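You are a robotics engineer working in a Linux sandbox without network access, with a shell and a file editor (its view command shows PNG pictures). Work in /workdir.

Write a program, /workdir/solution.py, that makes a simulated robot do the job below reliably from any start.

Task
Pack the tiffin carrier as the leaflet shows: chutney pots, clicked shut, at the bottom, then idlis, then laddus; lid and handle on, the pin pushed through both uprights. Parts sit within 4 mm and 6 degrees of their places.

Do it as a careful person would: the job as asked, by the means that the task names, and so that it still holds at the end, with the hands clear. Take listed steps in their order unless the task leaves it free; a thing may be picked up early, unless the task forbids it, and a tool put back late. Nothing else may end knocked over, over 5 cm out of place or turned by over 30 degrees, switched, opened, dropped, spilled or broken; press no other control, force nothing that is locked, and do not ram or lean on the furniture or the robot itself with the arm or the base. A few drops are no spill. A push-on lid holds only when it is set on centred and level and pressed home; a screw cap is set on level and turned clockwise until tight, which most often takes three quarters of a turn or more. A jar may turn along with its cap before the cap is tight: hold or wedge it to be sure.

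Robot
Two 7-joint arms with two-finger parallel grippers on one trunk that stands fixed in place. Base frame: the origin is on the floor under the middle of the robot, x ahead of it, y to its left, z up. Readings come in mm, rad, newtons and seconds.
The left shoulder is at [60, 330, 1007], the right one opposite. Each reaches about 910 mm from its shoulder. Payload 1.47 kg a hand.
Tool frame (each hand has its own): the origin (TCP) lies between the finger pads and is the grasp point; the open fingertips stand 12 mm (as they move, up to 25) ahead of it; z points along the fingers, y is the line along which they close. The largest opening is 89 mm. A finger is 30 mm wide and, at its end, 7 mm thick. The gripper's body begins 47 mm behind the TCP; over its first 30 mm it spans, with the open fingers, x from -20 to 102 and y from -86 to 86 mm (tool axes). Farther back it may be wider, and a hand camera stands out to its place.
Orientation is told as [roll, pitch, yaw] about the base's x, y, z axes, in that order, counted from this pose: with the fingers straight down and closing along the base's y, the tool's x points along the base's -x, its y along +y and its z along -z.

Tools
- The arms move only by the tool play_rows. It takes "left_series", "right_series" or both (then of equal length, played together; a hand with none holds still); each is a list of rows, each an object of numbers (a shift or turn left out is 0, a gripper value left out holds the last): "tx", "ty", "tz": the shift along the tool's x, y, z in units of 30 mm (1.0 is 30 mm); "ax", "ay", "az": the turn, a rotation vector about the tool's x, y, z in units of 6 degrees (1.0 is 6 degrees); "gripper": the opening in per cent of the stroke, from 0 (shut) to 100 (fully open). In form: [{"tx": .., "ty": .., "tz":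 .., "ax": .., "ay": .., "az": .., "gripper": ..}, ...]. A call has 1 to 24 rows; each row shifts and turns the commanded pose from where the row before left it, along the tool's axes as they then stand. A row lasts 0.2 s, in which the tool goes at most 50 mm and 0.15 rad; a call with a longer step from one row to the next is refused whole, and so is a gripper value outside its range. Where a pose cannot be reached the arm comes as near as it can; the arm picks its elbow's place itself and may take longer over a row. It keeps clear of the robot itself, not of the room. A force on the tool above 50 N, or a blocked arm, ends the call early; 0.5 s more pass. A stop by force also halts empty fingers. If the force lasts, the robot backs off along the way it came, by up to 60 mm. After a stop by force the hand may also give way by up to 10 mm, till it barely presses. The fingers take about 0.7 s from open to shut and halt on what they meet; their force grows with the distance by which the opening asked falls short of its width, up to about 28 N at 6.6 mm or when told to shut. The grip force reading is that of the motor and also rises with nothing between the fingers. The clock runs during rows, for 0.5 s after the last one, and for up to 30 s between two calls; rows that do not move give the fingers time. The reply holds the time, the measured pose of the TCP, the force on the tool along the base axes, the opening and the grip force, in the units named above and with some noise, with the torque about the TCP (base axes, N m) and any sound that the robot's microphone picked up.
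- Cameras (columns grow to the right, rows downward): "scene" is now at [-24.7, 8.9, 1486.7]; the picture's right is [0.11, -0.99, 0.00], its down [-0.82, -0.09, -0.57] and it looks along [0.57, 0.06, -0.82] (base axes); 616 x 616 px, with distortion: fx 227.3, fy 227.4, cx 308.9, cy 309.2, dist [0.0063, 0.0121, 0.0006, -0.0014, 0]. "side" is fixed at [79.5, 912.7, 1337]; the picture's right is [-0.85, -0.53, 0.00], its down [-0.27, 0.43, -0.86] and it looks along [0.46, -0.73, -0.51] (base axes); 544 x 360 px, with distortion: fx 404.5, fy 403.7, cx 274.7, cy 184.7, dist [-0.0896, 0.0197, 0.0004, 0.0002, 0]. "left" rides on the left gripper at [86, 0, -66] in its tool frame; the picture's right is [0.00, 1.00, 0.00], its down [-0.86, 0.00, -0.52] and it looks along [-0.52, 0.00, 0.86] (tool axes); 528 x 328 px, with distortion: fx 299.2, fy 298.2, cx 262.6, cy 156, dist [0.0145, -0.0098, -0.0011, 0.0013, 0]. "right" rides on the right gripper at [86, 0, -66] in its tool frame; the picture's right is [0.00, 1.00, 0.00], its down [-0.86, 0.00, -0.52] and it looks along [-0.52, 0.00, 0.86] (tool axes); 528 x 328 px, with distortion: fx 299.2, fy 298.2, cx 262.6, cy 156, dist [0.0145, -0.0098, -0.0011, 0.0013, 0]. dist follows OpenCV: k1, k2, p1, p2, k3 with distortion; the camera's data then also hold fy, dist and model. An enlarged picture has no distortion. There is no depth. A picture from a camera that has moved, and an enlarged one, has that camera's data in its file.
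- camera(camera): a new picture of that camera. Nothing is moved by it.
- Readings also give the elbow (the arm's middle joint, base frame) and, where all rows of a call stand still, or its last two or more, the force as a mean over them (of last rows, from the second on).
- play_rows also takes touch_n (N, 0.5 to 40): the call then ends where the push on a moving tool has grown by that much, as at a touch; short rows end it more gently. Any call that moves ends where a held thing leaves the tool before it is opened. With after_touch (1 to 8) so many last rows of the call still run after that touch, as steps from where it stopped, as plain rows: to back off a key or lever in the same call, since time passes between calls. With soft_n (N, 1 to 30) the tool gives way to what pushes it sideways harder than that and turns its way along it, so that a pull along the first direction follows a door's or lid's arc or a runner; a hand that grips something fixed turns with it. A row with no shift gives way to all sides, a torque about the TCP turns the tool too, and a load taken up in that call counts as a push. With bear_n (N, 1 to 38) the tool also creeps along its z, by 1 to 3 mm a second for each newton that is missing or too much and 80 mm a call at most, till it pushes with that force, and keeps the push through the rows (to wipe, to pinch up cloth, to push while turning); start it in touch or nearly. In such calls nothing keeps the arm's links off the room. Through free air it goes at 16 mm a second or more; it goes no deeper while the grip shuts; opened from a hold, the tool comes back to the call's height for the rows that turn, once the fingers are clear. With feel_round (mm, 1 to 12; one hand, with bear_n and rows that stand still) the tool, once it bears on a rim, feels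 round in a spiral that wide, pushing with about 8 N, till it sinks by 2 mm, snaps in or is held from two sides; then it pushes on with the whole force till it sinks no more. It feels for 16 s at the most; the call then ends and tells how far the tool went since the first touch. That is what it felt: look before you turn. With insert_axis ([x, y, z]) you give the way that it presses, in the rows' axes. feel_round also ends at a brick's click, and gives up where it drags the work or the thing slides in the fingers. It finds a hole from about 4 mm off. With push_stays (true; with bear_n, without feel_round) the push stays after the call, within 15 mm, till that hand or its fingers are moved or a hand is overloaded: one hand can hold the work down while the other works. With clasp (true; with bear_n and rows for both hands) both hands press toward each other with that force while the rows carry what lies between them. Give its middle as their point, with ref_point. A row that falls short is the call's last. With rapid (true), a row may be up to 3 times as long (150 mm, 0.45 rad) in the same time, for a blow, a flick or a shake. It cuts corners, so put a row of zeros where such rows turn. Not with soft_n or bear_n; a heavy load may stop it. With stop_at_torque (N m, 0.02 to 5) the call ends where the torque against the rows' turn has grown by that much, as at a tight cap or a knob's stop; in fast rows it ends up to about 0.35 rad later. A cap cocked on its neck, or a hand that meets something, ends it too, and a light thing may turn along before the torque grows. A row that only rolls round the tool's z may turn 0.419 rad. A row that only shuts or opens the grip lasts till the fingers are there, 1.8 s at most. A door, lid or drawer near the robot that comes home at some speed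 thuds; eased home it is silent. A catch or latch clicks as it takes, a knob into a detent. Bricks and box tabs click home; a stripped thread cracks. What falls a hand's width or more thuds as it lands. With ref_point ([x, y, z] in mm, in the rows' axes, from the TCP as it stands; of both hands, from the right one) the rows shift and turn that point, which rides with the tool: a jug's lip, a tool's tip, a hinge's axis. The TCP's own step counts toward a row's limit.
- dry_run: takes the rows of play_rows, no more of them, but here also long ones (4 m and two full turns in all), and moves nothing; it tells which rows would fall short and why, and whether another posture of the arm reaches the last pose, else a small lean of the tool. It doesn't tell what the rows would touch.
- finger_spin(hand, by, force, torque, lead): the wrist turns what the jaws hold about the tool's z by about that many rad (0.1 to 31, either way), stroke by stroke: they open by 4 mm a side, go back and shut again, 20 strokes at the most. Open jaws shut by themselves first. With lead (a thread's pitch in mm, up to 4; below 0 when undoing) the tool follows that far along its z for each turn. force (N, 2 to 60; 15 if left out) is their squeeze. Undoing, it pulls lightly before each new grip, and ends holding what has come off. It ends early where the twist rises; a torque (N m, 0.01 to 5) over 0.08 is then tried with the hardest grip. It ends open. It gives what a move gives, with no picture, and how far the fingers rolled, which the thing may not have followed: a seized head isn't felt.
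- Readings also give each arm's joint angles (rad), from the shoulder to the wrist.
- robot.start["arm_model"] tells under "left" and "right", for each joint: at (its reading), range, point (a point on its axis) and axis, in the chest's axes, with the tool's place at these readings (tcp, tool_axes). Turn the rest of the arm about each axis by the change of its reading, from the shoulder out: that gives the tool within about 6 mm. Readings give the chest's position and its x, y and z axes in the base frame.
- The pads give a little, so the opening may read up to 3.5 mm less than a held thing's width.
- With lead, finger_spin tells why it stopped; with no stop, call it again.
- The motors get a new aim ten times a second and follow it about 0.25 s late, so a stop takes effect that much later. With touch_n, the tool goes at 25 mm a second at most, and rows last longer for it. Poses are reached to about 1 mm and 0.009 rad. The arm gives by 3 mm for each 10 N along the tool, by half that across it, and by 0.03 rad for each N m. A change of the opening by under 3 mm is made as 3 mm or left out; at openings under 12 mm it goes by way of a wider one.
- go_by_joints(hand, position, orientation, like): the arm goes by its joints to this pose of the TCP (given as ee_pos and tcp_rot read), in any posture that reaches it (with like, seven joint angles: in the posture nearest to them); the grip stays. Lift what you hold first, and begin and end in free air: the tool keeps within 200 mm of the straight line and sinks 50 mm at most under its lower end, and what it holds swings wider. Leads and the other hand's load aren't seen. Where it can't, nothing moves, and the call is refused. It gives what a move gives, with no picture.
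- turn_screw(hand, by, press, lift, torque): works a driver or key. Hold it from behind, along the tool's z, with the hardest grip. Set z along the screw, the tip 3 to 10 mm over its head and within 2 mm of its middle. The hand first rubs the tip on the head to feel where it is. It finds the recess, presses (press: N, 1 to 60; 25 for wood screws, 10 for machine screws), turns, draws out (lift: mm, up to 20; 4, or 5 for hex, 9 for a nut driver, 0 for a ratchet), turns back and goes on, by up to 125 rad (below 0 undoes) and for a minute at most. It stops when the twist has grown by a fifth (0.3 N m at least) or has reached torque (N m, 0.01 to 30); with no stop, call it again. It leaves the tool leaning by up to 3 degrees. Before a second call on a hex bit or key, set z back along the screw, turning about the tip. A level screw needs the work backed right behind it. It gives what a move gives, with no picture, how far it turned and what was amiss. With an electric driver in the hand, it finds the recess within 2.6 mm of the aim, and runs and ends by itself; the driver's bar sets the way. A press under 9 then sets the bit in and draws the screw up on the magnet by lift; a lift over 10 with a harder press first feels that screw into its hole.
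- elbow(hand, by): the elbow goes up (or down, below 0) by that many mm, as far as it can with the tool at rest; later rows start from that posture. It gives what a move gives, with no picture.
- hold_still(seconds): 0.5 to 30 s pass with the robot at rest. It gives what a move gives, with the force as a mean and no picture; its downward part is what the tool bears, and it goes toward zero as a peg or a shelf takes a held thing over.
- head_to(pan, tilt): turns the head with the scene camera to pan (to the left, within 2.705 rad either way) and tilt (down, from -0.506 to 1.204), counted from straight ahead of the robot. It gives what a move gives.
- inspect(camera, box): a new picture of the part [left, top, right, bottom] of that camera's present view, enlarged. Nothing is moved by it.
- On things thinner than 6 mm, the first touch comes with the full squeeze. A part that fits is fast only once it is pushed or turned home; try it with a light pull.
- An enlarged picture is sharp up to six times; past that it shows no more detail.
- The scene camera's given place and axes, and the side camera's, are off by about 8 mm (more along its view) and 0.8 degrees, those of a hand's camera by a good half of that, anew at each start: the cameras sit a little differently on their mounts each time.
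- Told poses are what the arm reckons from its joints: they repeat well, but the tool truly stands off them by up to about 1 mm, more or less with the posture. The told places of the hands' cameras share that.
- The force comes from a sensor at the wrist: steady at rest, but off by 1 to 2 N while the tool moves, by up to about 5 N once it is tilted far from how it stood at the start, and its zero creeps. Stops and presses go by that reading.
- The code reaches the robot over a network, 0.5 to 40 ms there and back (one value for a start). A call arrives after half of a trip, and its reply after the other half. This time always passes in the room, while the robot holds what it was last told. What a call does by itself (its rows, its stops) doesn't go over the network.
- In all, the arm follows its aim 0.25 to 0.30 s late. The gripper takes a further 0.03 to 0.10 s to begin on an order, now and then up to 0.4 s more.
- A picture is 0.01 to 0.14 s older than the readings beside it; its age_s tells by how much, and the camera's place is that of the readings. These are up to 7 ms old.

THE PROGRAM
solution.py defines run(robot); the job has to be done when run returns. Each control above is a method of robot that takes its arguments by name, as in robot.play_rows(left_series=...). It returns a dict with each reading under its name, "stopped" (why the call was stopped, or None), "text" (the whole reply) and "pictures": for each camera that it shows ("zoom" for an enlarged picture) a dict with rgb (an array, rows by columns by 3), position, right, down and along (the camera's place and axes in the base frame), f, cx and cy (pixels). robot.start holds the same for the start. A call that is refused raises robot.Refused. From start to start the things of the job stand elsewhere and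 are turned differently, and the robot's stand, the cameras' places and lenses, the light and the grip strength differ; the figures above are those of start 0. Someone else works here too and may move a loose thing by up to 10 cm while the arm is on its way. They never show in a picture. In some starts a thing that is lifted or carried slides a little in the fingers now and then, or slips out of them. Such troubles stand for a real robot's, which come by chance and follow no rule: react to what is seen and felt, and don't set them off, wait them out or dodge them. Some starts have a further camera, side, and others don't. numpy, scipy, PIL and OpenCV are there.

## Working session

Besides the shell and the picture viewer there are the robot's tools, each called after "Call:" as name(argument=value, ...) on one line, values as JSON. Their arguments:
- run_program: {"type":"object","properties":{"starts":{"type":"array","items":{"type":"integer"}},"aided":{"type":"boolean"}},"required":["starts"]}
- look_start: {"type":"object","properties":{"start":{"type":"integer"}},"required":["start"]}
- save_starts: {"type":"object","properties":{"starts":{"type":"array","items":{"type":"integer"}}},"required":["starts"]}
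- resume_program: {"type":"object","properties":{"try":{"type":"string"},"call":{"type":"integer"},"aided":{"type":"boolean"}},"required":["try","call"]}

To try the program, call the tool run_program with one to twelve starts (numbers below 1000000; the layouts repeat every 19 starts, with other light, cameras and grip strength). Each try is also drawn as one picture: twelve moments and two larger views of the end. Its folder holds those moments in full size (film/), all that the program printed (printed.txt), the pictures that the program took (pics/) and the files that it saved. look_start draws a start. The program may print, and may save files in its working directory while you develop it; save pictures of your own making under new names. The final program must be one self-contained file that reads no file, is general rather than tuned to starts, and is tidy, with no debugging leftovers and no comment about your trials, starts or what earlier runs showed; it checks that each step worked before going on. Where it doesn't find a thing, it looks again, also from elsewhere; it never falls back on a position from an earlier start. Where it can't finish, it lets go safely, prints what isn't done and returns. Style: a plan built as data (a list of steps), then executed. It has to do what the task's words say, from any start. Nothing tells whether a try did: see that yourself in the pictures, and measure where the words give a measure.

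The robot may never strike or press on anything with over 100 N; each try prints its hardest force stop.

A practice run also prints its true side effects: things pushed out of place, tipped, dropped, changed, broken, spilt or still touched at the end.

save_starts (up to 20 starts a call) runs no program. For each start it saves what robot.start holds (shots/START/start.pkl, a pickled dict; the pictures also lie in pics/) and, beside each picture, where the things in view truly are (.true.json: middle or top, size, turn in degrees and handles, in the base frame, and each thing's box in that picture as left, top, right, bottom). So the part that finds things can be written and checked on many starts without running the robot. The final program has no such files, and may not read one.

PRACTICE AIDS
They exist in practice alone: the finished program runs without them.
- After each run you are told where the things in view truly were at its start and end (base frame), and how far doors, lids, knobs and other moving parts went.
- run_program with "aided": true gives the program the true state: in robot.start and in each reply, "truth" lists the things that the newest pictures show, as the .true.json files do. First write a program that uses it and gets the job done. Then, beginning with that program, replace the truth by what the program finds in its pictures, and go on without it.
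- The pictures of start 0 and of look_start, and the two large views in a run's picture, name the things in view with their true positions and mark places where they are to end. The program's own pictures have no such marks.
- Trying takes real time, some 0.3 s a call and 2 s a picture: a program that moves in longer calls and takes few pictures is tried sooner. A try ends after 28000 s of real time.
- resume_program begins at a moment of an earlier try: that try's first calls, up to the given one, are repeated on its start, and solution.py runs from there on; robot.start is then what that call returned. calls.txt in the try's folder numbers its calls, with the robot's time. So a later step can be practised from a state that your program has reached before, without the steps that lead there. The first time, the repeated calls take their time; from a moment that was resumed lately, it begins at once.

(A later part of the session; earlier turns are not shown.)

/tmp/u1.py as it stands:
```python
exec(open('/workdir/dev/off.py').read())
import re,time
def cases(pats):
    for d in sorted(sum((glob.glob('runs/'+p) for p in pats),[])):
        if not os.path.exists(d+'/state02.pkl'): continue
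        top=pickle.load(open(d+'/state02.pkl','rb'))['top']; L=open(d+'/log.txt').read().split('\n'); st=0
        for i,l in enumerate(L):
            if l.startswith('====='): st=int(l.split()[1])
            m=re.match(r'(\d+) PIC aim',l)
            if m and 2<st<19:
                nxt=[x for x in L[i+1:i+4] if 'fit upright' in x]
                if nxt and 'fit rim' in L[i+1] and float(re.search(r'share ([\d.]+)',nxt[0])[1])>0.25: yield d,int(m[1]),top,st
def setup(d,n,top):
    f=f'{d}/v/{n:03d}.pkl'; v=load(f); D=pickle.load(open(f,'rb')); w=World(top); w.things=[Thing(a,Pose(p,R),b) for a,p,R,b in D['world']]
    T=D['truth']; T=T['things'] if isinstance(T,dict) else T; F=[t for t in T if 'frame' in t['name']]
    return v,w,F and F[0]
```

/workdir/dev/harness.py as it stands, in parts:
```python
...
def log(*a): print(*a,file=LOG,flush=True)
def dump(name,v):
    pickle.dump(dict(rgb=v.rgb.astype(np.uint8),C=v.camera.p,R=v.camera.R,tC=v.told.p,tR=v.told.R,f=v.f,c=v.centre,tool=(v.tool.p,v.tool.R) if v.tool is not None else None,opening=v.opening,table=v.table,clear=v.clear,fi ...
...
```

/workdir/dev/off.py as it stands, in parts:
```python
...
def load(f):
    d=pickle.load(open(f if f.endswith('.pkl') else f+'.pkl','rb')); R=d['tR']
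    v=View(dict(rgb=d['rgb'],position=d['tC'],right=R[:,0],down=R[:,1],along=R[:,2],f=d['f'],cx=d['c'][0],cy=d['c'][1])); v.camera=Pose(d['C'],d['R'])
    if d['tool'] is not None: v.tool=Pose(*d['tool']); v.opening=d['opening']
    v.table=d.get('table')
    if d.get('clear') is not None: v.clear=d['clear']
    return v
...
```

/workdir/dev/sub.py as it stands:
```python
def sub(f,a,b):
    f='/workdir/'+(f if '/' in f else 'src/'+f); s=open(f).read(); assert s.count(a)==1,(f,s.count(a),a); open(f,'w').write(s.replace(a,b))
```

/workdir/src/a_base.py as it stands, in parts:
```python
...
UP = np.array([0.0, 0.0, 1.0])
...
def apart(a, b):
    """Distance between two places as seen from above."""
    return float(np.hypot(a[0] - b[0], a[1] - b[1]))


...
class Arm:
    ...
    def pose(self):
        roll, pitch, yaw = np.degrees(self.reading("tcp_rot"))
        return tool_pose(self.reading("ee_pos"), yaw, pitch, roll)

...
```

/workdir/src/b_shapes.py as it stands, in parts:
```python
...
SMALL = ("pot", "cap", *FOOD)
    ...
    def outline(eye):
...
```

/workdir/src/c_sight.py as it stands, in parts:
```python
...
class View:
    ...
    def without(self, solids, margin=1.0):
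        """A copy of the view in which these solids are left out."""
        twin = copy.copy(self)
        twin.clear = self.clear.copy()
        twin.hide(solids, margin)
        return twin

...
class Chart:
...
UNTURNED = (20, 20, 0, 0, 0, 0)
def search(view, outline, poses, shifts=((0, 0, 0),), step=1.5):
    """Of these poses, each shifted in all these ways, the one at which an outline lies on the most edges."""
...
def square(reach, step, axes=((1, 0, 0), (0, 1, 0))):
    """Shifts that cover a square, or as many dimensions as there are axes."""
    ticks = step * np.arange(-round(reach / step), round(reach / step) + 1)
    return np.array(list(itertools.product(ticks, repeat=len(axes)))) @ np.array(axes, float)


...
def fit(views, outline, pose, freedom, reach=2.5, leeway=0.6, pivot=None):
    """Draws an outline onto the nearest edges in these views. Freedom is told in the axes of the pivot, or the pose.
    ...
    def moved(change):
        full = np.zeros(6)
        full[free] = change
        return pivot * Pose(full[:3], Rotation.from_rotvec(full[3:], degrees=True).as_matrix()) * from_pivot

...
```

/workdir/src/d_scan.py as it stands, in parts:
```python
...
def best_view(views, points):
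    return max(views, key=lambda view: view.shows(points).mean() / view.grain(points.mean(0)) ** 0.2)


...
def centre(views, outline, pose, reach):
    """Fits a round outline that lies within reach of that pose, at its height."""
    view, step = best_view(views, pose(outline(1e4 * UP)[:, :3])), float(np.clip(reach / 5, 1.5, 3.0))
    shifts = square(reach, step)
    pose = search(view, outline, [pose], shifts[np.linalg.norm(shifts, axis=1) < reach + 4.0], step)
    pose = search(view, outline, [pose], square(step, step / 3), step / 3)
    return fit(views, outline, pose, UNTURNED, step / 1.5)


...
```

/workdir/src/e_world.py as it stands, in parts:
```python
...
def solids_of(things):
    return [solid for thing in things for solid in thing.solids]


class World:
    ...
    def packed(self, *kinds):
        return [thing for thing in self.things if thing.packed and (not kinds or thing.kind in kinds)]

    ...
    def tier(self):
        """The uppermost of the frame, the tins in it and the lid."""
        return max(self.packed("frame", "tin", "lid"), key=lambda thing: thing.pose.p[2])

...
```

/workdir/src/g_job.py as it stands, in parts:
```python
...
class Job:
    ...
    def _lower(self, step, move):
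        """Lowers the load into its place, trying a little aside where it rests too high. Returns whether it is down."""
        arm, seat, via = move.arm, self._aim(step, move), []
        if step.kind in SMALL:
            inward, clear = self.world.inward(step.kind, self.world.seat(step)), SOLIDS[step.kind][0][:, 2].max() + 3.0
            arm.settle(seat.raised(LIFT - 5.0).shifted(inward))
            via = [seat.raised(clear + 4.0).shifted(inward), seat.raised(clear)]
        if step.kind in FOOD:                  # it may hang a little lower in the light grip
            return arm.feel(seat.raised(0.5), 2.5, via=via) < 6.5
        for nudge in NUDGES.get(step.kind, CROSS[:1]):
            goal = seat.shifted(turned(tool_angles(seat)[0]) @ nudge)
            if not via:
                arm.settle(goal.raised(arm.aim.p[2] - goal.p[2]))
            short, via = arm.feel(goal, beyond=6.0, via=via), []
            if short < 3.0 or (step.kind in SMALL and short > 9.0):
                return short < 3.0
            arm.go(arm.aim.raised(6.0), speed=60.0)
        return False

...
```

View /tmp/a.png

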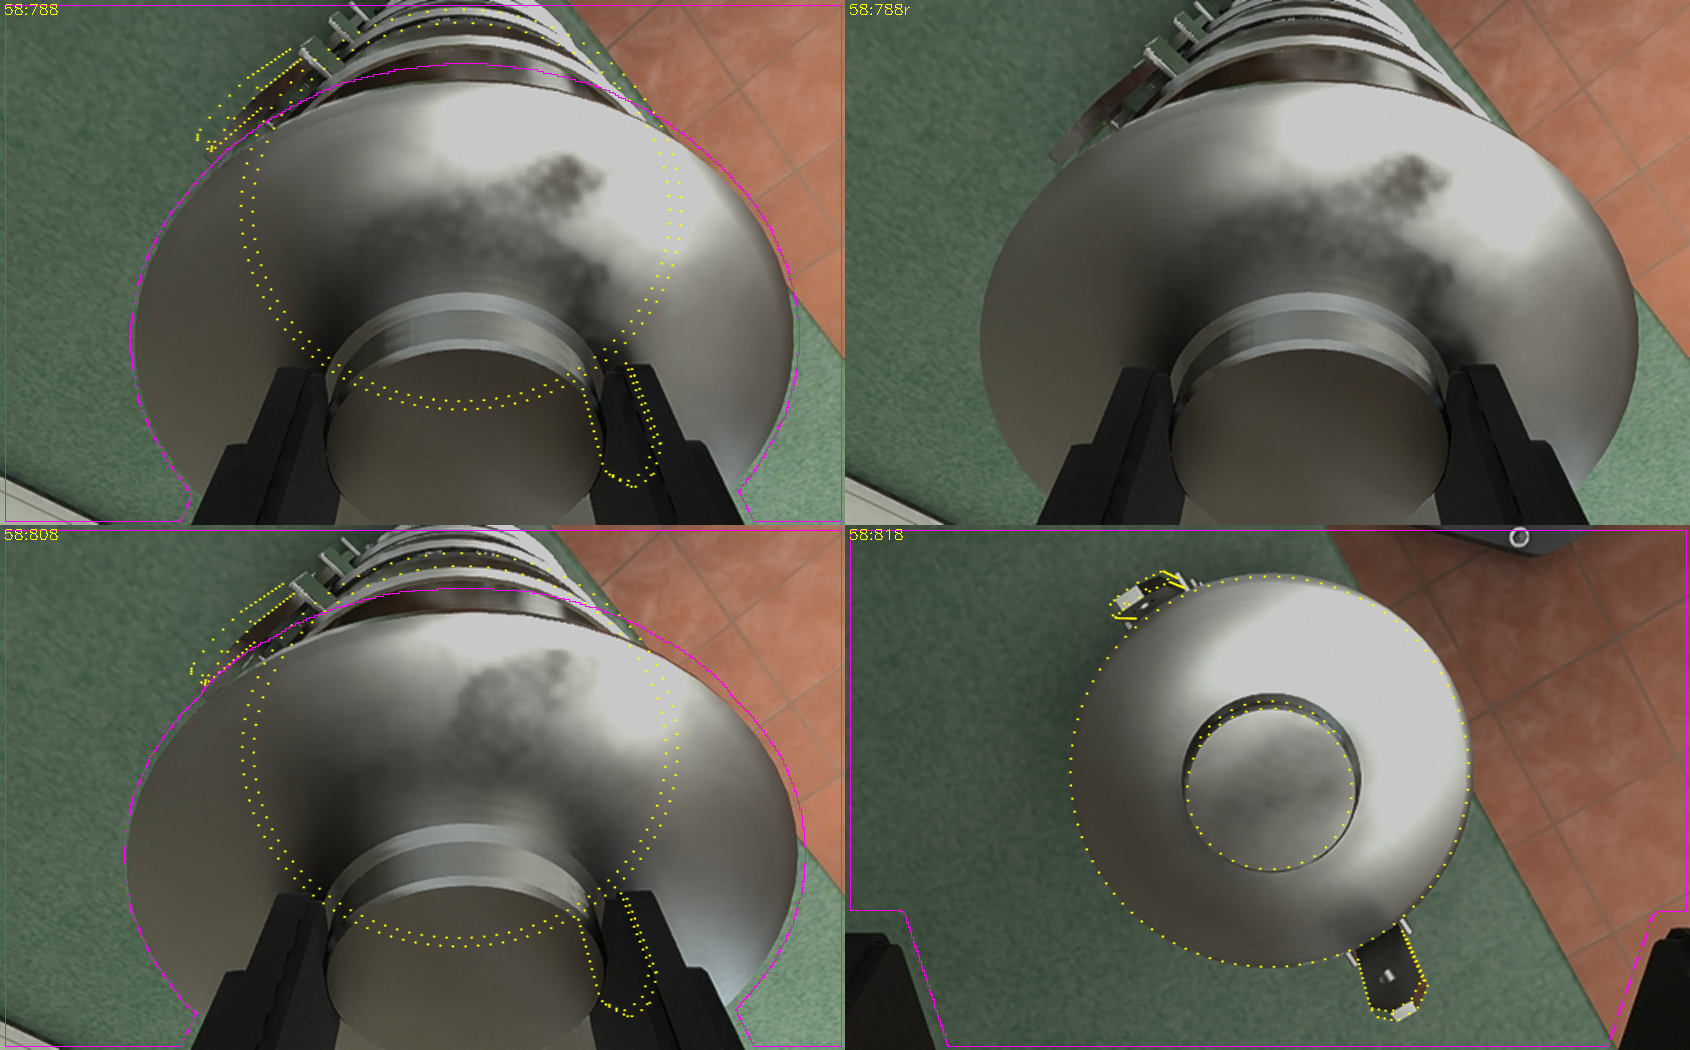

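```bash
cd /workdir; cat > /tmp/u5.py <<'E'
exec(open('/tmp/u1.py').read())
out=[]
for d in sorted(glob.glob('runs/04[012]*')):
    if not os.path.exists(d+'/state02.pkl'): continue
    top=pickle.load(open(d+'/state02.pkl','rb'))['top']; L=open(d+'/log.txt').read().split('\n'); st=0
    for i,l in enumerate(L):
        if l.startswith('====='): st=int(l.split()[1])
        m=re.match(r'(\d+) PIC aim',l)
        if m and 1<st<20 and re.search('fit (rim|lid|disc)',L[i+1]) and any('fit upright' in x for x in L[i+2:i+3]):
            n=int(m[1]); f=f'{d}/v/{n:03d}.pkl'; D=pickle.load(open(f,'rb')); T=D['truth']
            if not T: continue
            v,w,F=setup(d,n,top); T=T['things'] if isinstance(T,dict) else T; tier=w.tier
            c=[t for t in T if tier.kind in t['name'].split() and abs(t['foot_top_z'][0]-tier.pose.p[2])<6 and apart(t['centre'],tier.pose.p)<30]
            if not c: continue
            c=np.array(c[0]['centre'][:2]); o={"frame": disc_outline, "tin": rim_outline, "lid": lid_outline}[tier.kind]
            b=[v.without(solids_of(w.packed("handle","pin")),0.5)]
            far=centre(b,o,tier.pose,7.0); near=fit(b,o,tier.pose,UNTURNED,1.0); near2=centre(b,o,tier.pose,1.5) if 0 else fit(b,o,tier.pose,(1,1,0,0,0,0),1.5)
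            out.append((d[5:],n,st,tier.pose.p[:2]-c,[(r[0].p[:2]-c,r[1],r[2]) for r in (far,near,near2)]))
pickle.dump(out,open('/tmp/u5.pkl','wb'))
E
time python3 /tmp/u5.py; cat > /tmp/u6.py <<'E'
import pickle,numpy as np
np.set_printoptions(precision=1,suppress=True,linewidth=200)
out=pickle.load(open('/tmp/u5.pkl','rb')); N=np.linalg.norm; print(len(out))
for d,n,st,p,r in out:
    if max(N(x[0]) for x in r)>2.4 or max(N(r[0][0]-x[0]) for x in r)>1.2: print(d,n,st,'prior',p,'share %.2f'%r[0][2],*[f'| {x[0]} {x[1]:.2f}' for x in r])
E
python3 /tmp/u6.py
```

```text
1227
040_start41 405 12 prior [-0.3  0.8] share 0.53 | [0.6 1.3] 0.73 | [-0.6  0.3] 0.61 | [-0.6  0.3] 0.64
040_start46 221 5 prior [-1.4  0.1] share 0.69 | [-1.  -3.4] 0.62 | [-0.3 -0.6] 0.72 | [-0.4 -0.5] 0.71
040_start46 226 5 prior [-1.  -3.4] share 0.70 | [-0.3 -0.8] 0.68 | [-0.8 -3.8] 0.32 | [-0.7 -3.6] 0.32
040_start46 473 5 prior [-2.1 -0.8] share 1.00 | [0.3 0.5] 0.75 | [-2.  -0.5] 0.37 | [-1.1  0.1] 0.50
040_start47 400 10 prior [1.  0.6] share 1.00 | [-0.4 -0.4] 0.73 | [1.6 0.5] 0.52 | [1.5 0.4] 0.57
040_start47 430 11 prior [ 0.3 -0.3] share 1.00 | [-2.   0.3] 0.60 | [ 0.7 -0.1] 0.54 | [ 0.3 -0.2] 0.53
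040_start48 486 15 prior [-0.7  0.1] share 0.68 | [ 0.3 -1.3] 0.89 | [-0.5  0.2] 0.50 | [-0.1 -0.2] 0.50
040_start50 296 9 prior [-8.6  1.3] share 1.00 | [-0.6  0.8] 0.94 | [-8.   1.3] 0.20 | [-7.5  1.3] 0.21
040_start50 399 13 prior [-0.5 -1.4] share 0.74 | [-1.6 -3. ] 0.60 | [ 0.2 -0.8] 0.83 | [ 0.2 -0.8] 0.83
040_start51 151 3 prior [-1.2 -8.4] share 0.79 | [-0.   0.2] 0.66 | [-1.5 -8.1] 0.17 | [-1.4 -8. ] 0.18
040_start51 471 13 prior [-1.3  0.2] share 0.56 | [-0.3 -0.1] 0.68 | [-1.8 -0.5] 0.50 | [-1.1  0.2] 0.41
041_start41 91 2 prior [ 1.4 -0.3] share 1.00 | [ 1.7 -0.7] 0.57 | [0.7 0.2] 0.75 | [0.6 0.2] 0.74
041_start41 162 5 prior [ 0.1 -0.7] share 0.59 | [ 1.2 -1.9] 0.70 | [-0.3 -0.9] 0.56 | [-0.2 -0.8] 0.55
041_start41 289 8 prior [ 0.3 -0.5] share 0.63 | [ 1.3 -1.2] 0.71 | [ 0.5 -0.1] 0.59 | [ 0.6 -0.1] 0.58
041_start41 394 12 prior [-0.6  0.7] share 0.53 | [ 0.7 -0.2] 0.82 | [-0.7  0.4] 0.71 | [-0.7  0.4] 0.71
041_start41 423 13 prior [-0.3 -0.5] share 0.53 | [0.8 0.3] 0.66 | [-0.7 -0.4] 0.58 | [-0.7 -0.4] 0.58
041_start41 508 16 prior [ 0.3 -0.3] share 0.76 | [-0.8  0. ] 0.58 | [ 0.6 -0.4] 0.54 | [ 0.5 -0.4] 0.54
041_start41 511 16 prior [-0.8  0. ] share 0.62 | [ 0.5 -0.4] 0.69 | [-0.7 -0.3] 0.67 | [-0.7 -0.3] 0.67
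041_start46 305 9 prior [-1.2 -0.6] share 1.00 | [0.4 0.3] 0.76 | [-0.8  0.1] 0.60 | [-0.7  0. ] 0.62
041_start46 433 14 prior [ 0.5 -0.6] share 0.39 | [-0.3  2.7] 0.64 | [ 0.2 -0.7] 0.60 | [ 0.2 -0.7] 0.61
041_start46 453 14 prior [-0.3  2.7] share 0.46 | [ 0.3 -0.5] 0.67 | [-0.7  2.5] 0.56 | [-0.6  2.5] 0.55
041_start48 354 11 prior [-0.8  0.6] share 0.65 | [ 0.6 -0.8] 0.79 | [-0.3  0.3] 0.38 | [ 0.2 -0.2] 0.45
041_start48 491 15 prior [-0.1  0.5] share 0.68 | [ 1.  -0.6] 0.92 | [0.3 0.8] 0.50 | [ 1.  -0.6] 0.92
041_start52 384 13 prior [-1.3 -0.4] share 0.72 | [-0.  -0.1] 0.79 | [-1.2 -1. ] 0.55 | [-0.4 -0.4] 0.49
041_start53 147 4 prior [-1.3  1.7] share 0.59 | [-1.2  2.7] 0.73 | [-1.3  1.1] 0.75 | [-1.3  1.1] 0.75
041_start53 273 8 prior [-0.4 -0.4] share 0.63 | [ 0.8 -1.2] 0.81 | [-0.  -0.3] 0.60 | [ 0.5 -0.1] 0.77
041_start53 364 12 prior [0.6 1.4] share 0.67 | [-0.9  2.9] 0.52 | [0.8 0.8] 0.77 | [0.8 0.8] 0.77
042_start55 162 5 prior [-1.7 -0.5] share 0.58 | [-0.7 -0.4] 0.81 | [-2.1 -1.1] 0.54 | [-2.1 -1. ] 0.54
042_start56 257 8 prior [-1.1  0.1] share 0.67 | [-0.1  0.6] 0.79 | [-1.2  0.1] 0.71 | [-1.1  0.2] 0.67
042_start58 163 5 prior [-0.6 -1.3] share 0.49 | [ 0.4 -1.9] 0.74 | [-0.9 -1.3] 0.59 | [-0.9 -1.3] 0.61
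042_start58 324 8 prior [ 0.2 -1.2] share 0.61 | [-0.1 -4.1] 0.57 | [ 0.3 -1.2] 0.67 | [ 0.3 -1.2] 0.67
042_start58 329 8 prior [-0.1 -4.1] share 0.67 | [-0.  -0.9] 0.69 | [-0.1 -4.3] 0.34 | [-0.  -4.3] 0.36
042_start58 359 9 prior [ 1.2 -1.6] share 1.00 | [ 1.4 -0.3] 0.77 | [ 1.1 -1.5] 0.55 | [ 1.3 -0.6] 0.58
042_start58 591 13 prior [-1.2 -0.3] share 0.49 | [-0.5 -1.2] 0.69 | [-0.5  0.2] 0.73 | [-0.6  0.1] 0.72
042_start58 620 13 prior [ 2.3 -2.5] share 1.00 | [0.6 0.3] 0.80 | [ 2.3 -2.2] 0.43 | [ 2.3 -2.1] 0.43
042_start58 788 18 prior [ 0.  -1.1] share 0.29 | [-2.8 -5.7] 0.70 | [-0.1 -1.1] 0.78 | [-0.1 -1.1] 0.78
042_start58 808 18 prior [-1.8 -0.7] share 0.21 | [-1.8 -2.5] 0.71 | [-2.7 -0.6] 0.56 | [-2.5 -0.9] 0.56
042_start58 822 19 prior [ 1.6 -0.6] share 1.00 | [-1.5 -3.5] 0.31 | [ 1.1 -0. ] 0.34 | [ 1.1 -0.1] 0.34
042_start58 848 19 prior [ 3.6 -0.9] share 1.00 | [-0.8 -3.6] 0.33 | [ 2.2 -0.8] 0.20 | [ 1.6 -0.5] 0.31
042_start58 856 19 prior [ 3.7 -0.9] share 1.00 | [-1.1 -3. ] 0.40 | [ 3.  -0.7] 0.19 | [ 1.6 -0.8] 0.23
042_start58 863 19 prior [ 3.7 -1. ] share 0.96 | [-0.7 -3.6] 0.41 | [ 2.  -0.7] 0.23 | [ 1.6 -0.8] 0.33
042_start58 877 19 prior [-0.7 -3.7] share 0.47 | [-1.  -3.8] 0.47 | [-1.  -3.8] 0.47 | [-1.  -3.8] 0.47
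042_start61 130 4 prior [-1.1  1.7] share 0.62 | [-1.7  2.3] 0.77 | [-1.7  2.3] 0.77 | [-1.7  2.3] 0.77
042_start61 135 4 prior [-1.7  2.3] share 0.57 | [-0.2  2.7] 0.70 | [-1.8  2.5] 0.67 | [-1.8  2.5] 0.67
042_start61 231 7 prior [-1.7  0.5] share 0.64 | [-2.2  1.6] 0.80 | [-2.2  1.6] 0.79 | [-2.2  1.6] 0.80
042_start61 522 16 prior [-2.2  1.1] share 0.78 | [-0.9  1.3] 0.59 | [-2.1  1.8] 0.51 | [-1.8  1.7] 0.55
042_start62 155 4 prior [0.9 1.1] share 0.56 | [0.1 0.4] 0.66 | [1.5 1.1] 0.65 | [1.3 1.2] 0.62
042_start62 413 13 prior [-1.6  0.1] share 0.58 | [-0.4  0.4] 0.85 | [-1.9 -0.3] 0.65 | [-1.6 -0.1] 0.64
042_start63 120 4 prior [-0.6  1.7] share 0.61 | [-0.3  0.2] 0.54 | [-0.2  1.1] 0.43 | [0.1 1.5] 0.43
042_start64 186 5 prior [-1.9 -1. ] share 0.52 | [-0.6 -0.3] 0.83 | [-2.1 -1.1] 0.52 | [-2.  -1.1] 0.51
042_start64 286 8 prior [-2.  -0.2] share 0.58 | [-0.8 -0.3] 0.89 | [-2.2 -1. ] 0.55 | [-0.8 -0.3] 0.89
042_start68 238 7 prior [-1.1 -0.7] share 0.65 | [ 0.5 -1.8] 0.49 | [-1.3 -1.2] 0.54 | [-1.2 -1.2] 0.53
042_start68 258 7 prior [ 1.5 -2.8] share 1.00 | [-1.6  0. ] 0.91 | [ 1.2 -2.2] 0.46 | [ 1.2 -2.3] 0.47
042_start70 170 5 prior [-1.2  0.3] share 0.68 | [-0.4 -3.1] 0.59 | [0.2 0.2] 0.67 | [0.1 0.2] 0.67
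042_start70 348 10 prior [0.6 1.5] share 1.00 | [-0.9  0.5] 0.74 | [1.3 1.7] 0.47 | [1.2 1.6] 0.47
real	1m19.647s
user	1m13.155s
sys	0m5.644s
```

```bash
cd /workdir; python3 - <<'E'
exec(open('dev/sub.py').read())
sub('src/d_scan.py','''    """Fits a round outline that lies within reach of that pose, at its height."""
    view, step = best_view(views, pose(outline(1e4 * UP)[:, :3])), float(np.clip(reach / 5, 1.5, 3.0))
    shifts = square(reach, step)
    pose = search(view, outline, [pose], shifts[np.linalg.norm(shifts, axis=1) < reach + 4.0], step)
    pose = search(view, outline, [pose], square(step, step / 3), step / 3)
    return fit(views, outline, pose, UNTURNED, step / 1.5)
''','''    """Fits a round outline that lies within reach of that pose, at its height; in doubt it has not moved."""
    view, step = best_view(views, pose(outline(1e4 * UP)[:, :3])), float(np.clip(reach / 5, 1.5, 3.0))
    shifts = square(reach, step)
    found = search(view, outline, [pose], shifts[np.linalg.norm(shifts, axis=1) < reach + 4.0], step)
    found = search(view, outline, [found], square(step, step / 3), step / 3)
    near, far = (fit(views, outline, start, UNTURNED, step / 1.5) for start in (pose, found))
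    return near if near[1] > far[1] - 0.045 and near[2] > 0.5 * far[2] else far
''')
sub('src/g_job.py','''            if short < 3.0 or (step.kind in SMALL and short > 9.0):
                return short < 3.0
''','''            down = short < (3.0 if step.kind in SMALL else 2.1)
            if down or (step.kind in SMALL and short > 9.0):
                return down
''')
E
grep -n "def stand_carrier" -B3 -A3 src/g_job.py | head; grep -h "short" runs/04[12]*/log.txt | wc -l; for f in runs/04[012]*/log.txt; do awk '/^=====/{st=$2} /short/{last=$2} /CHECK put/{printf "%s ", last}' $f; done | tr ' ' '\n' | sort -n | tail -8 | tr '\n' ' '
```

```text
267-
268-    # ---- standing the carrier
269-
270:    def stand_carrier(self, _step):
271-        """Carries the frame, with what is in it, to where both hands can work on it."""
272-        world, goal = self.world, carrier_spot(self.world, self.arms)
273-        if apart(goal.p, world.frame.pose.p) > 1.0 or abs(wrap(goal.yaw - world.frame.pose.yaw, 180)) > 8.0:
714
0.9 1.0 1.0 1.3 1.8 1.8 2.2 2.5 
```

```bash
cd /workdir; ls; wc -l src/*; cat dev/build.sh; cat src/a_base.py
```

```text
dev
pics
runs
shots
solution.py
src
start0
   396 src/a_base.py
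   269 src/b_shapes.py
   338 src/c_sight.py
   162 src/d_scan.py
   254 src/e_world.py
   198 src/f_plan.py
   609 src/g_job.py
  2226 total
#!/bin/bash
# build.sh [clean | STOP [RESUME]]
cd /workdir
python3 - "$@" <<'P'
import sys,glob
s='\n'.join(open(f).read().rstrip('\n')+'\n\n' for f in sorted(glob.glob('src/*.py'))).rstrip('\n')+'\n'
a=sys.argv[1:]
if a[:1]!=['clean']:
    s+=open('dev/harness.py').read()+f"STOP={a[0] if a else 0}; RESUME={(a[1] if len(a)>1 else None)!r}\n"
compile(s,'s','exec'); open('solution.py','w').write(s); print(s.count('\n'),'lines')
P
"""Packs a tiffin carrier as its leaflet shows.

The head camera surveys the table, the hand cameras (calibrated on the table's speckle) measure
each part, and a list of steps is carried out, each checked by sight and by touch.
Units are mm, degrees and newtons, in the robot's base frame unless something else is said.
"""
import collections
import contextlib
import copy
import functools
import itertools
from dataclasses import dataclass, field

import cv2
import numpy as np
from scipy.optimize import least_squares
from scipy.spatial.transform import Rotation


class Trouble(Exception):
    """A step did not go as it should."""


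FAULTS = (Trouble, ValueError, IndexError, cv2.error)       # the others arise where a picture shows too little


# ---------------------------------------------------------------- geometry

UP = np.array([0.0, 0.0, 1.0])
FINGERS_DOWN = np.diag([-1.0, 1.0, -1.0])


def wrap(angle, period=360.0):
    return (angle + period / 2) % period - period / 2


def heading(angle):
    return np.array([np.cos(np.radians(angle)), np.sin(np.radians(angle)), 0.0])


def bearing(vector):
    return np.degrees(np.arctan2(vector[1], vector[0]))


def unit(vector):
    return vector / np.linalg.norm(vector, axis=-1, keepdims=True)


def apart(a, b):
    """Distance between two places as seen from above."""
    return float(np.hypot(a[0] - b[0], a[1] - b[1]))


def turned(yaw=0.0, pitch=0.0, roll=0.0):
    return Rotation.from_euler("xyz", [roll, pitch, yaw], degrees=True).as_matrix()


@dataclass
class Pose:
    """A place p and axes R (columns). `a * b` chains poses, `a(points)` carries points over."""
    p: np.ndarray
    R: np.ndarray = field(default_factory=lambda: np.eye(3))

    def __post_init__(self):
        self.p = np.array(self.p, float)

    def __mul__(self, other):
        return Pose(self.p + self.R @ other.p, self.R @ other.R)

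    def __call__(self, points):
        return self.p + np.asarray(points, float) @ self.R.T

    def inverse(self):
        back = np.linalg.inv(self.R)
        return Pose(-back @ self.p, back)

    def shifted(self, by):
        return Pose(self.p + by, self.R)

    def raised(self, by):
        return self.shifted(by * UP)

    def toward(self, other, share):
        turn = Rotation.from_matrix(self.R.T @ other.R).as_rotvec()
        return Pose(self.p + share * (other.p - self.p), self.R @ Rotation.from_rotvec(share * turn).as_matrix())

    def angle_to(self, other):
        return np.degrees(Rotation.from_matrix(self.R.T @ other.R).magnitude())

    @property
    def yaw(self):
        return bearing(self.R[:, 0])

    @property
    def tilt(self):
        return np.degrees(np.arccos(min(1.0, abs(self.R[2, 2]))))


def standing(place, yaw=0.0):
    """Pose of a thing that stands upright."""
    return Pose(place, turned(yaw))


def tool_pose(place, yaw, lean=0.0, roll=0.0):
    """Fingers down and turned by yaw; a positive lean lifts the hand camera."""
    return Pose(place, turned(yaw, lean, roll) @ FINGERS_DOWN)


def tool_angles(pose):
    """Yaw, lean and roll of a tool pose."""
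    return Rotation.from_matrix(pose.R @ FINGERS_DOWN).as_euler("xyz", degrees=True)[::-1]


# ---------------------------------------------------------------- the hand and the arm

STROKE = 88.9
GAZE = np.array([-0.517, 0.0, 0.856]) / np.hypot(0.517, 0.856)
LENS = Pose([86.25, 0.0, -65.5], np.column_stack([[0, 1, 0], np.cross(GAZE, [0, 1, 0]), GAZE]))   # in the tool frame
UPPER_ARM, FOREARM, FOREARM_CRANK = 297.7, 351.2, 12.75
WRIST_BACK, WRIST_SIDE, WRIST_BULGE = 247.0, 76.0, 115.0
ELBOW_OUT, ELBOW_IN = 75.0, 180.0              # how far it may stand outward of the shoulder, and how near the trunk's axis
ELBOW_BULGES = ((0.0, 125.0), (100.0, 62.0))   # balls along the elbow's axis that have to clear the wall: offset, radius
LIFT = 55.0                                    # every grasp is entered and left by this much of straight way


def tip_ahead(opening):
    """How far the fingertips stand ahead of the TCP; the fingers swing on 55 mm links."""
    return np.sqrt(55.0 ** 2 - (opening / 2 - 9.0) ** 2) - 30.0


def viewpoint(target, distance, yaw, lean):
    """The tool pose whose camera looks at target from that distance."""
    pose = tool_pose(target, yaw, lean)
    return pose.shifted(-pose.R @ LENS([0, 0, distance]))


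def per_cent(opening):
    return float(np.clip(100.0 * opening / STROKE, 0, 100))


def gently(rows):
    """The shares of a way at which its rows end, with shorter rows at the start and at the end."""
    count = max(1, int(np.ceil(rows)))
    steps = np.ones(count) if count < 2 else np.array([0.4, 0.8] + [1.0] * (count - 2) + [0.8, 0.4])
    return np.cumsum(steps) / steps.sum()


class Arm:
    """One arm: what it can reach, and its moves."""

    def __init__(self, robot, readings, side):
        self.robot, self.readings, self.side = robot, readings, side
        model = robot.start["arm_model"][side]
        chest = Pose(readings["chest position"], np.array(readings["chest axes"]).T)
        self.joints = list(zip(model["at"], chest(model["point"]), unit(np.array(model["axis"]) @ chest.R.T)))
        self.tool, self.limits = chest * Pose(model["tcp"], np.array(model["tool_axes"]).T), np.array(model["range"])
        self.shoulder = chest(model["point"][1])
        self.sense = np.sign(model["axis"][6][2])
        self.aim = self.pose
        self.ledge = np.array([-np.inf, 0.0])  # y and z of the top edge of the wall on the right, once it has been seen

    def reading(self, name):
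        return np.array(self.readings[f"{self.side}_{name}"], float)

    @property
    def pose(self):
        roll, pitch, yaw = np.degrees(self.reading("tcp_rot"))
        return tool_pose(self.reading("ee_pos"), yaw, pitch, roll)

    @property
    def width(self):
        return float(self.reading("width"))

    @property
    def squeeze(self):
        return float(self.reading("gripper_force"))

    def twist(self, pose):
        """The tool's yaw counted from the middle of the last joint's range."""
        return wrap(tool_angles(pose)[0] - bearing(pose.p - self.shoulder) - 180.0)

    def slack(self, pose):
        """How easily the arm reaches a pose with its elbow up: below 0 it does not."""
        z = pose.R[:, 2]
        hub = pose.p - WRIST_BACK * z - self.shoulder
        out = unit(hub * [1, 1, 0])
        ahead = unit(out - (out @ z) * z)
        wrist = hub - WRIST_SIDE * ahead
        span = np.linalg.norm(wrist)
        stretch = UPPER_ARM + FOREARM - span - 8.0
        fold = span - 175.0
        if min(stretch, fold) < 0:
            return min(stretch, fold)
        corner = np.arccos((span ** 2 + FOREARM ** 2 - UPPER_ARM ** 2) / (2 * span * FOREARM))
        slope = np.arcsin(wrist[2] / span) - corner - np.radians(FOREARM_CRANK)
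        forearm = np.cos(slope) * out + np.sin(slope) * UP
        bend = np.degrees(np.arctan2(forearm @ ahead, forearm @ z))
        skew = np.degrees(np.arctan2(forearm @ np.cross(z, ahead), abs(forearm @ ahead) + 0.2))
        last = np.degrees(np.arctan2(pose.R[:, 0] @ np.cross(z, ahead), pose.R[:, 0] @ ahead))
        return min(stretch, fold, 2 * (bend - 8.0), 2 * (45.0 - abs(skew)),
                   2 * (158.0 - abs(last) - 0.5 * abs(skew)))

    def within_reach(self, pose):
        """The pose, drawn toward the shoulder as far as the arm's length demands."""
        inward = unit((self.shoulder - pose.p) * [1, 1, 0])
        drawn = (pose.shifted(by * inward) for by in range(0, 120, 3))
        return next((nearer for nearer in drawn if self.slack(nearer) > 2.0), pose)

    def swung(self, pose, axis, angle):
        """The pose, turned about an axis through the shoulder."""
        turn = Rotation.from_rotvec(angle * axis, degrees=True).as_matrix()
        return Pose(self.shoulder, turn) * pose.shifted(-self.shoulder)

    def between(self, start, goal, speed, twist):
        """Rows along the straight way, gentle at both ends, that turn the last joint by that twist."""
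        first, last = tool_angles(start), tool_angles(goal)
        swing = wrap(bearing(goal.p - self.shoulder) - bearing(start.p - self.shoulder))
        change = np.array([twist + swing, last[1] - first[1], last[2] - first[2]])
        rows = max(np.linalg.norm(goal.p - start.p) / (0.2 * speed), np.linalg.norm(change) / min(7.5, speed / 18.0))
        return [tool_pose(start.p + s * (goal.p - start.p), *(first + s * change)) for s in gently(rows)]

    def route(self, *goals, speed=200.0):
        """Rows that lead from goal to goal in straight lines."""
        joint = self.sense * np.degrees(self.reading("joint angles")[6])
        rows, twist = [self.aim], joint + wrap(self.twist(self.aim) - joint)
        for goal in goals:
            change = self.twist(goal) - twist
            change = wrap(change) if abs(wrap(change)) < 15.0 else change
            rows += self.between(rows[-1], goal, speed, change)
            twist += change
        return rows[1:]

    def reachable_route(self, *goals):
        """Rows that lead from goal to goal, drawn toward the shoulder where the arm is too short for the straight way."""
        stops = [goal for before, goal in zip([self.aim, *goals], goals)
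                 if np.linalg.norm(goal.p - before.p) > 1.0 or goal.angle_to(before) > 1.0]
        return [self.within_reach(row) for row in self.route(*stops)[:-1]] + [goals[-1]] * bool(stops)

    def call(self, control, **arguments):
        try:
            reply = getattr(self.robot, control)(**arguments)
        except self.robot.Refused as refusal:
            raise Trouble(f"{control} was refused: {refusal}") from refusal
        self.readings.update(reply)
        return reply

    def play(self, rows, **options):
        return self.call("play_rows", **{f"{self.side}_series": rows}, **options)

    def follow(self, poses, opening=None, **options):
        """Goes through the poses, one a row. Returns why it stopped early, or None."""
        while poses:
            batch, rows = poses[:24], []
            for before, after in zip([self.aim] + batch, batch):
                step = before.inverse() * after
                turn = Rotation.from_matrix(step.R).as_rotvec(degrees=True)
                values = map(float, [*(step.p / 30.0), *(turn / 6.0)])
                rows.append(dict(zip(("tx", "ty", "tz", "ax", "ay", "az"), values)))
            if opening is not None:
                rows[0]["gripper"], opening = per_cent(opening), None
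            stopped = self.play(rows, **options)["stopped"]
            goal, now = batch[-1], self.pose
            off, askew = np.linalg.norm(now.p - goal.p), now.angle_to(goal)
            self.aim = now if stopped or off > 2.0 or askew > 1.0 else goal.toward(now, 0.3)
            if stopped and "left the tool" in stopped and self.squeeze > 0.7 and self.width > 2.0:
                poses = poses[1 + int(np.argmin([np.linalg.norm(p.p - now.p) + 5 * p.angle_to(now) for p in batch])):]
            elif stopped or off > 8.0 or askew > 3.0:
                return stopped or "the arm fell short"
            else:
                poses = poses[24:]
        return None

    def drive(self, poses, opening=None):
        """A move that is expected to meet nothing."""
        stopped = self.follow(poses, opening)
        if stopped:
            raise Trouble(f"the {self.side} hand was stopped on its way: {stopped}")

    def go(self, *goals, speed=200.0, opening=None):
        self.drive(self.route(*goals, speed=speed), opening)

    def roam(self, *goals, opening=None):
        """Goes from goal to goal through free air, minding its reach and its elbow."""
        self.tuck(*goals, goals[-1].raised(-LIFT))
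        self.drive(self.reachable_route(*goals) or [goals[-1]] * (opening is not None), opening)

    def settle(self, goal):
        """Goes to a pose nearby, as exactly as the arm can."""
        for _ in range(2):
            if np.linalg.norm(self.aim.p - goal.p) > 0.6 or self.aim.angle_to(goal) > 0.3:
                self.go(goal, speed=60.0)

    def feel(self, goal, force=4.0, beyond=0.0, via=()):
        """Goes to a pose, and that far beyond it, till it touches. Returns how far short of it it stayed."""
        stretch = goal.p - [self.aim, *via][-1].p
        way = unit(stretch)
        near = goal.shifted(-way * min(5.0, 0.8 * np.linalg.norm(stretch)))
        last = [near.shifted(s * (goal.p + beyond * way - near.p)) for s in np.linspace(0, 1, 4 + int(beyond / 1.5))[1:]]
        stopped = self.follow(self.route(*via, near, speed=60.0) + last, touch_n=force)
        if stopped and "as much as was asked" not in stopped:
            raise Trouble(f"the {self.side} hand was stopped: {stopped}")
        return float((goal.p - self.pose.p) @ way)

    def strain(self, by, rows=2):
        """Shifts the commanded pose of a tool that bears on something. Returns the reply's text."""
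        step = self.aim.R.T @ by / (30.0 * rows)
        return self.play([dict(zip(("tx", "ty", "tz"), map(float, step)))] * rows + [{}] * 2)["text"]

    def press(self, limit):
        """Bears straight down till something snaps, with about that force at most. Returns whether it snapped."""
        start, free = self.pose.p[2], self.reading("force")
        downward = 0.5 * unit((self.shoulder - self.pose.p) * [1, 1, 0]) - UP      # a pushing arm spreads outward
        strained, force, snapped = np.zeros(3), np.zeros(3), False
        while not snapped and force[2] < limit and start - self.pose.p[2] < 4.5 and strained[2] > -35.0:
            step = (5.0 if force[2] < 9.0 else 2.0) * downward + 0.5 * force * [1, 1, 0]
            snapped = "snap" in self.strain(step)
            strained, force = strained + step, self.reading("force") - free
        snapped |= "snap" in self.strain(-strained - max(start - self.pose.p[2] - 1.0, 0.0) * UP, 5)
        self.aim = self.pose
        return snapped

    def swing_up(self, height):
        """Lifts the whole arm about its shoulder, and a little outward, till the tool is that high."""
        rows = [self.aim]
        while rows[-1].p[2] < height:
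            across = unit(np.cross(rows[-1].p - self.shoulder, UP))
            outward = np.sign(self.shoulder[1]) * (len(rows) < 5) * UP
            rows.append(self.swung(rows[-1], across + outward, 1.5))
        self.drive(rows[1:])

    def chain(self, angles):
        """At these joint angles: the elbow's place, the tool's pose, and how each joint moves the tool (m, rad)."""
        link, lines = Pose([0, 0, 0]), []
        for angle, (at, point, axis) in zip(angles, self.joints):
            lines.append((link(point), link.R @ axis))
            turn = Rotation.from_rotvec(axis * (angle - at)).as_matrix()
            link = link * Pose(point - turn @ point, turn)
        (points, axes), tool = np.moveaxis(lines, 1, 0), link * self.tool
        return points[3], tool, np.vstack([np.cross(axes, tool.p - points).T / 1000.0, axes.T])

    def solved(self, angles, pose):
        """The joint angles nearest to these that put the tool at a pose nearby, as the arm itself picks them."""
        for _ in range(2):
            _, tool, rates = self.chain(angles)
            miss = [*((pose.p - tool.p) / 1000.0), *Rotation.from_matrix(pose.R @ tool.R.T).as_rotvec()]
            angles = angles + np.clip(np.linalg.pinv(rates) @ miss, -0.3, 0.3)
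        return angles

    def elbow_room(self, angles, rows):
        """The least room (mm) left to the elbow and the joints while the tool goes through the rows."""
        room = np.inf
        for row in rows:
            angles = self.solved(angles, row)
            elbow, _, rates = self.chain(angles)
            outward, to_wall = np.sign(self.shoulder[1]) * (elbow[1] - self.shoulder[1]), -np.sign(rates[4, 3]) * rates[3:, 3]
            room = min(room, ELBOW_OUT - outward, apart(elbow, [0, 0]) - ELBOW_IN, 100.0 * (1.3 - abs(angles[2])),
                       300.0 * np.min([angles - self.limits[:, 0], self.limits[:, 1] - angles]) - 10.0,
                       *(np.linalg.norm(np.maximum((elbow + offset * to_wall)[1:] - self.ledge, 0)) - radius
                         for offset, radius in ELBOW_BULGES))
        return room

    def swivels(self):
        """Joint angles that leave the tool where it is, with the elbow swung further and further either way."""
        start = self.reading("joint angles")
        _, tool, rates = self.chain(start)
        for sense in (-1, 1):
            angles, idle = start, sense * np.linalg.svd(rates)[2][-1]
            for _ in range(14):
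                angles = self.solved(angles + 0.12 * idle, tool)
                onward = np.linalg.svd(self.chain(angles)[2])[2][-1]
                idle = np.sign(onward @ idle) * onward
                yield angles

    def tuck(self, *goals):
        """Swings the elbow beforehand where it would run out of room on the way to these goals."""
        rows = [self.aim, *self.reachable_route(*goals)]
        room = self.elbow_room(self.reading("joint angles"), rows)
        if room > 0 or max(self.elbow_room(angles, rows) for angles in self.swivels()) < room + 10.0:
            return
        self.go(self.within_reach(self.aim.raised(25.0)))
        rows = [self.aim, *self.reachable_route(*goals)]
        best = max(self.swivels(), key=lambda angles: self.elbow_room(angles, rows))
        with contextlib.suppress(Trouble):
            self.call("go_by_joints", hand=self.side, position=self.reading("ee_pos").tolist(),
                      orientation=self.reading("tcp_rot").tolist(), like=best.tolist())
        self.aim = self.pose

    def grip(self, opening, wait=0):
        self.play([{"gripper": per_cent(opening)}] + [{}] * wait)

    def rest(self):
        """Lets the arm come to rest. Returns the mean force on the tool."""
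        self.call("hold_still", seconds=0.5)
        return self.reading("force")
```

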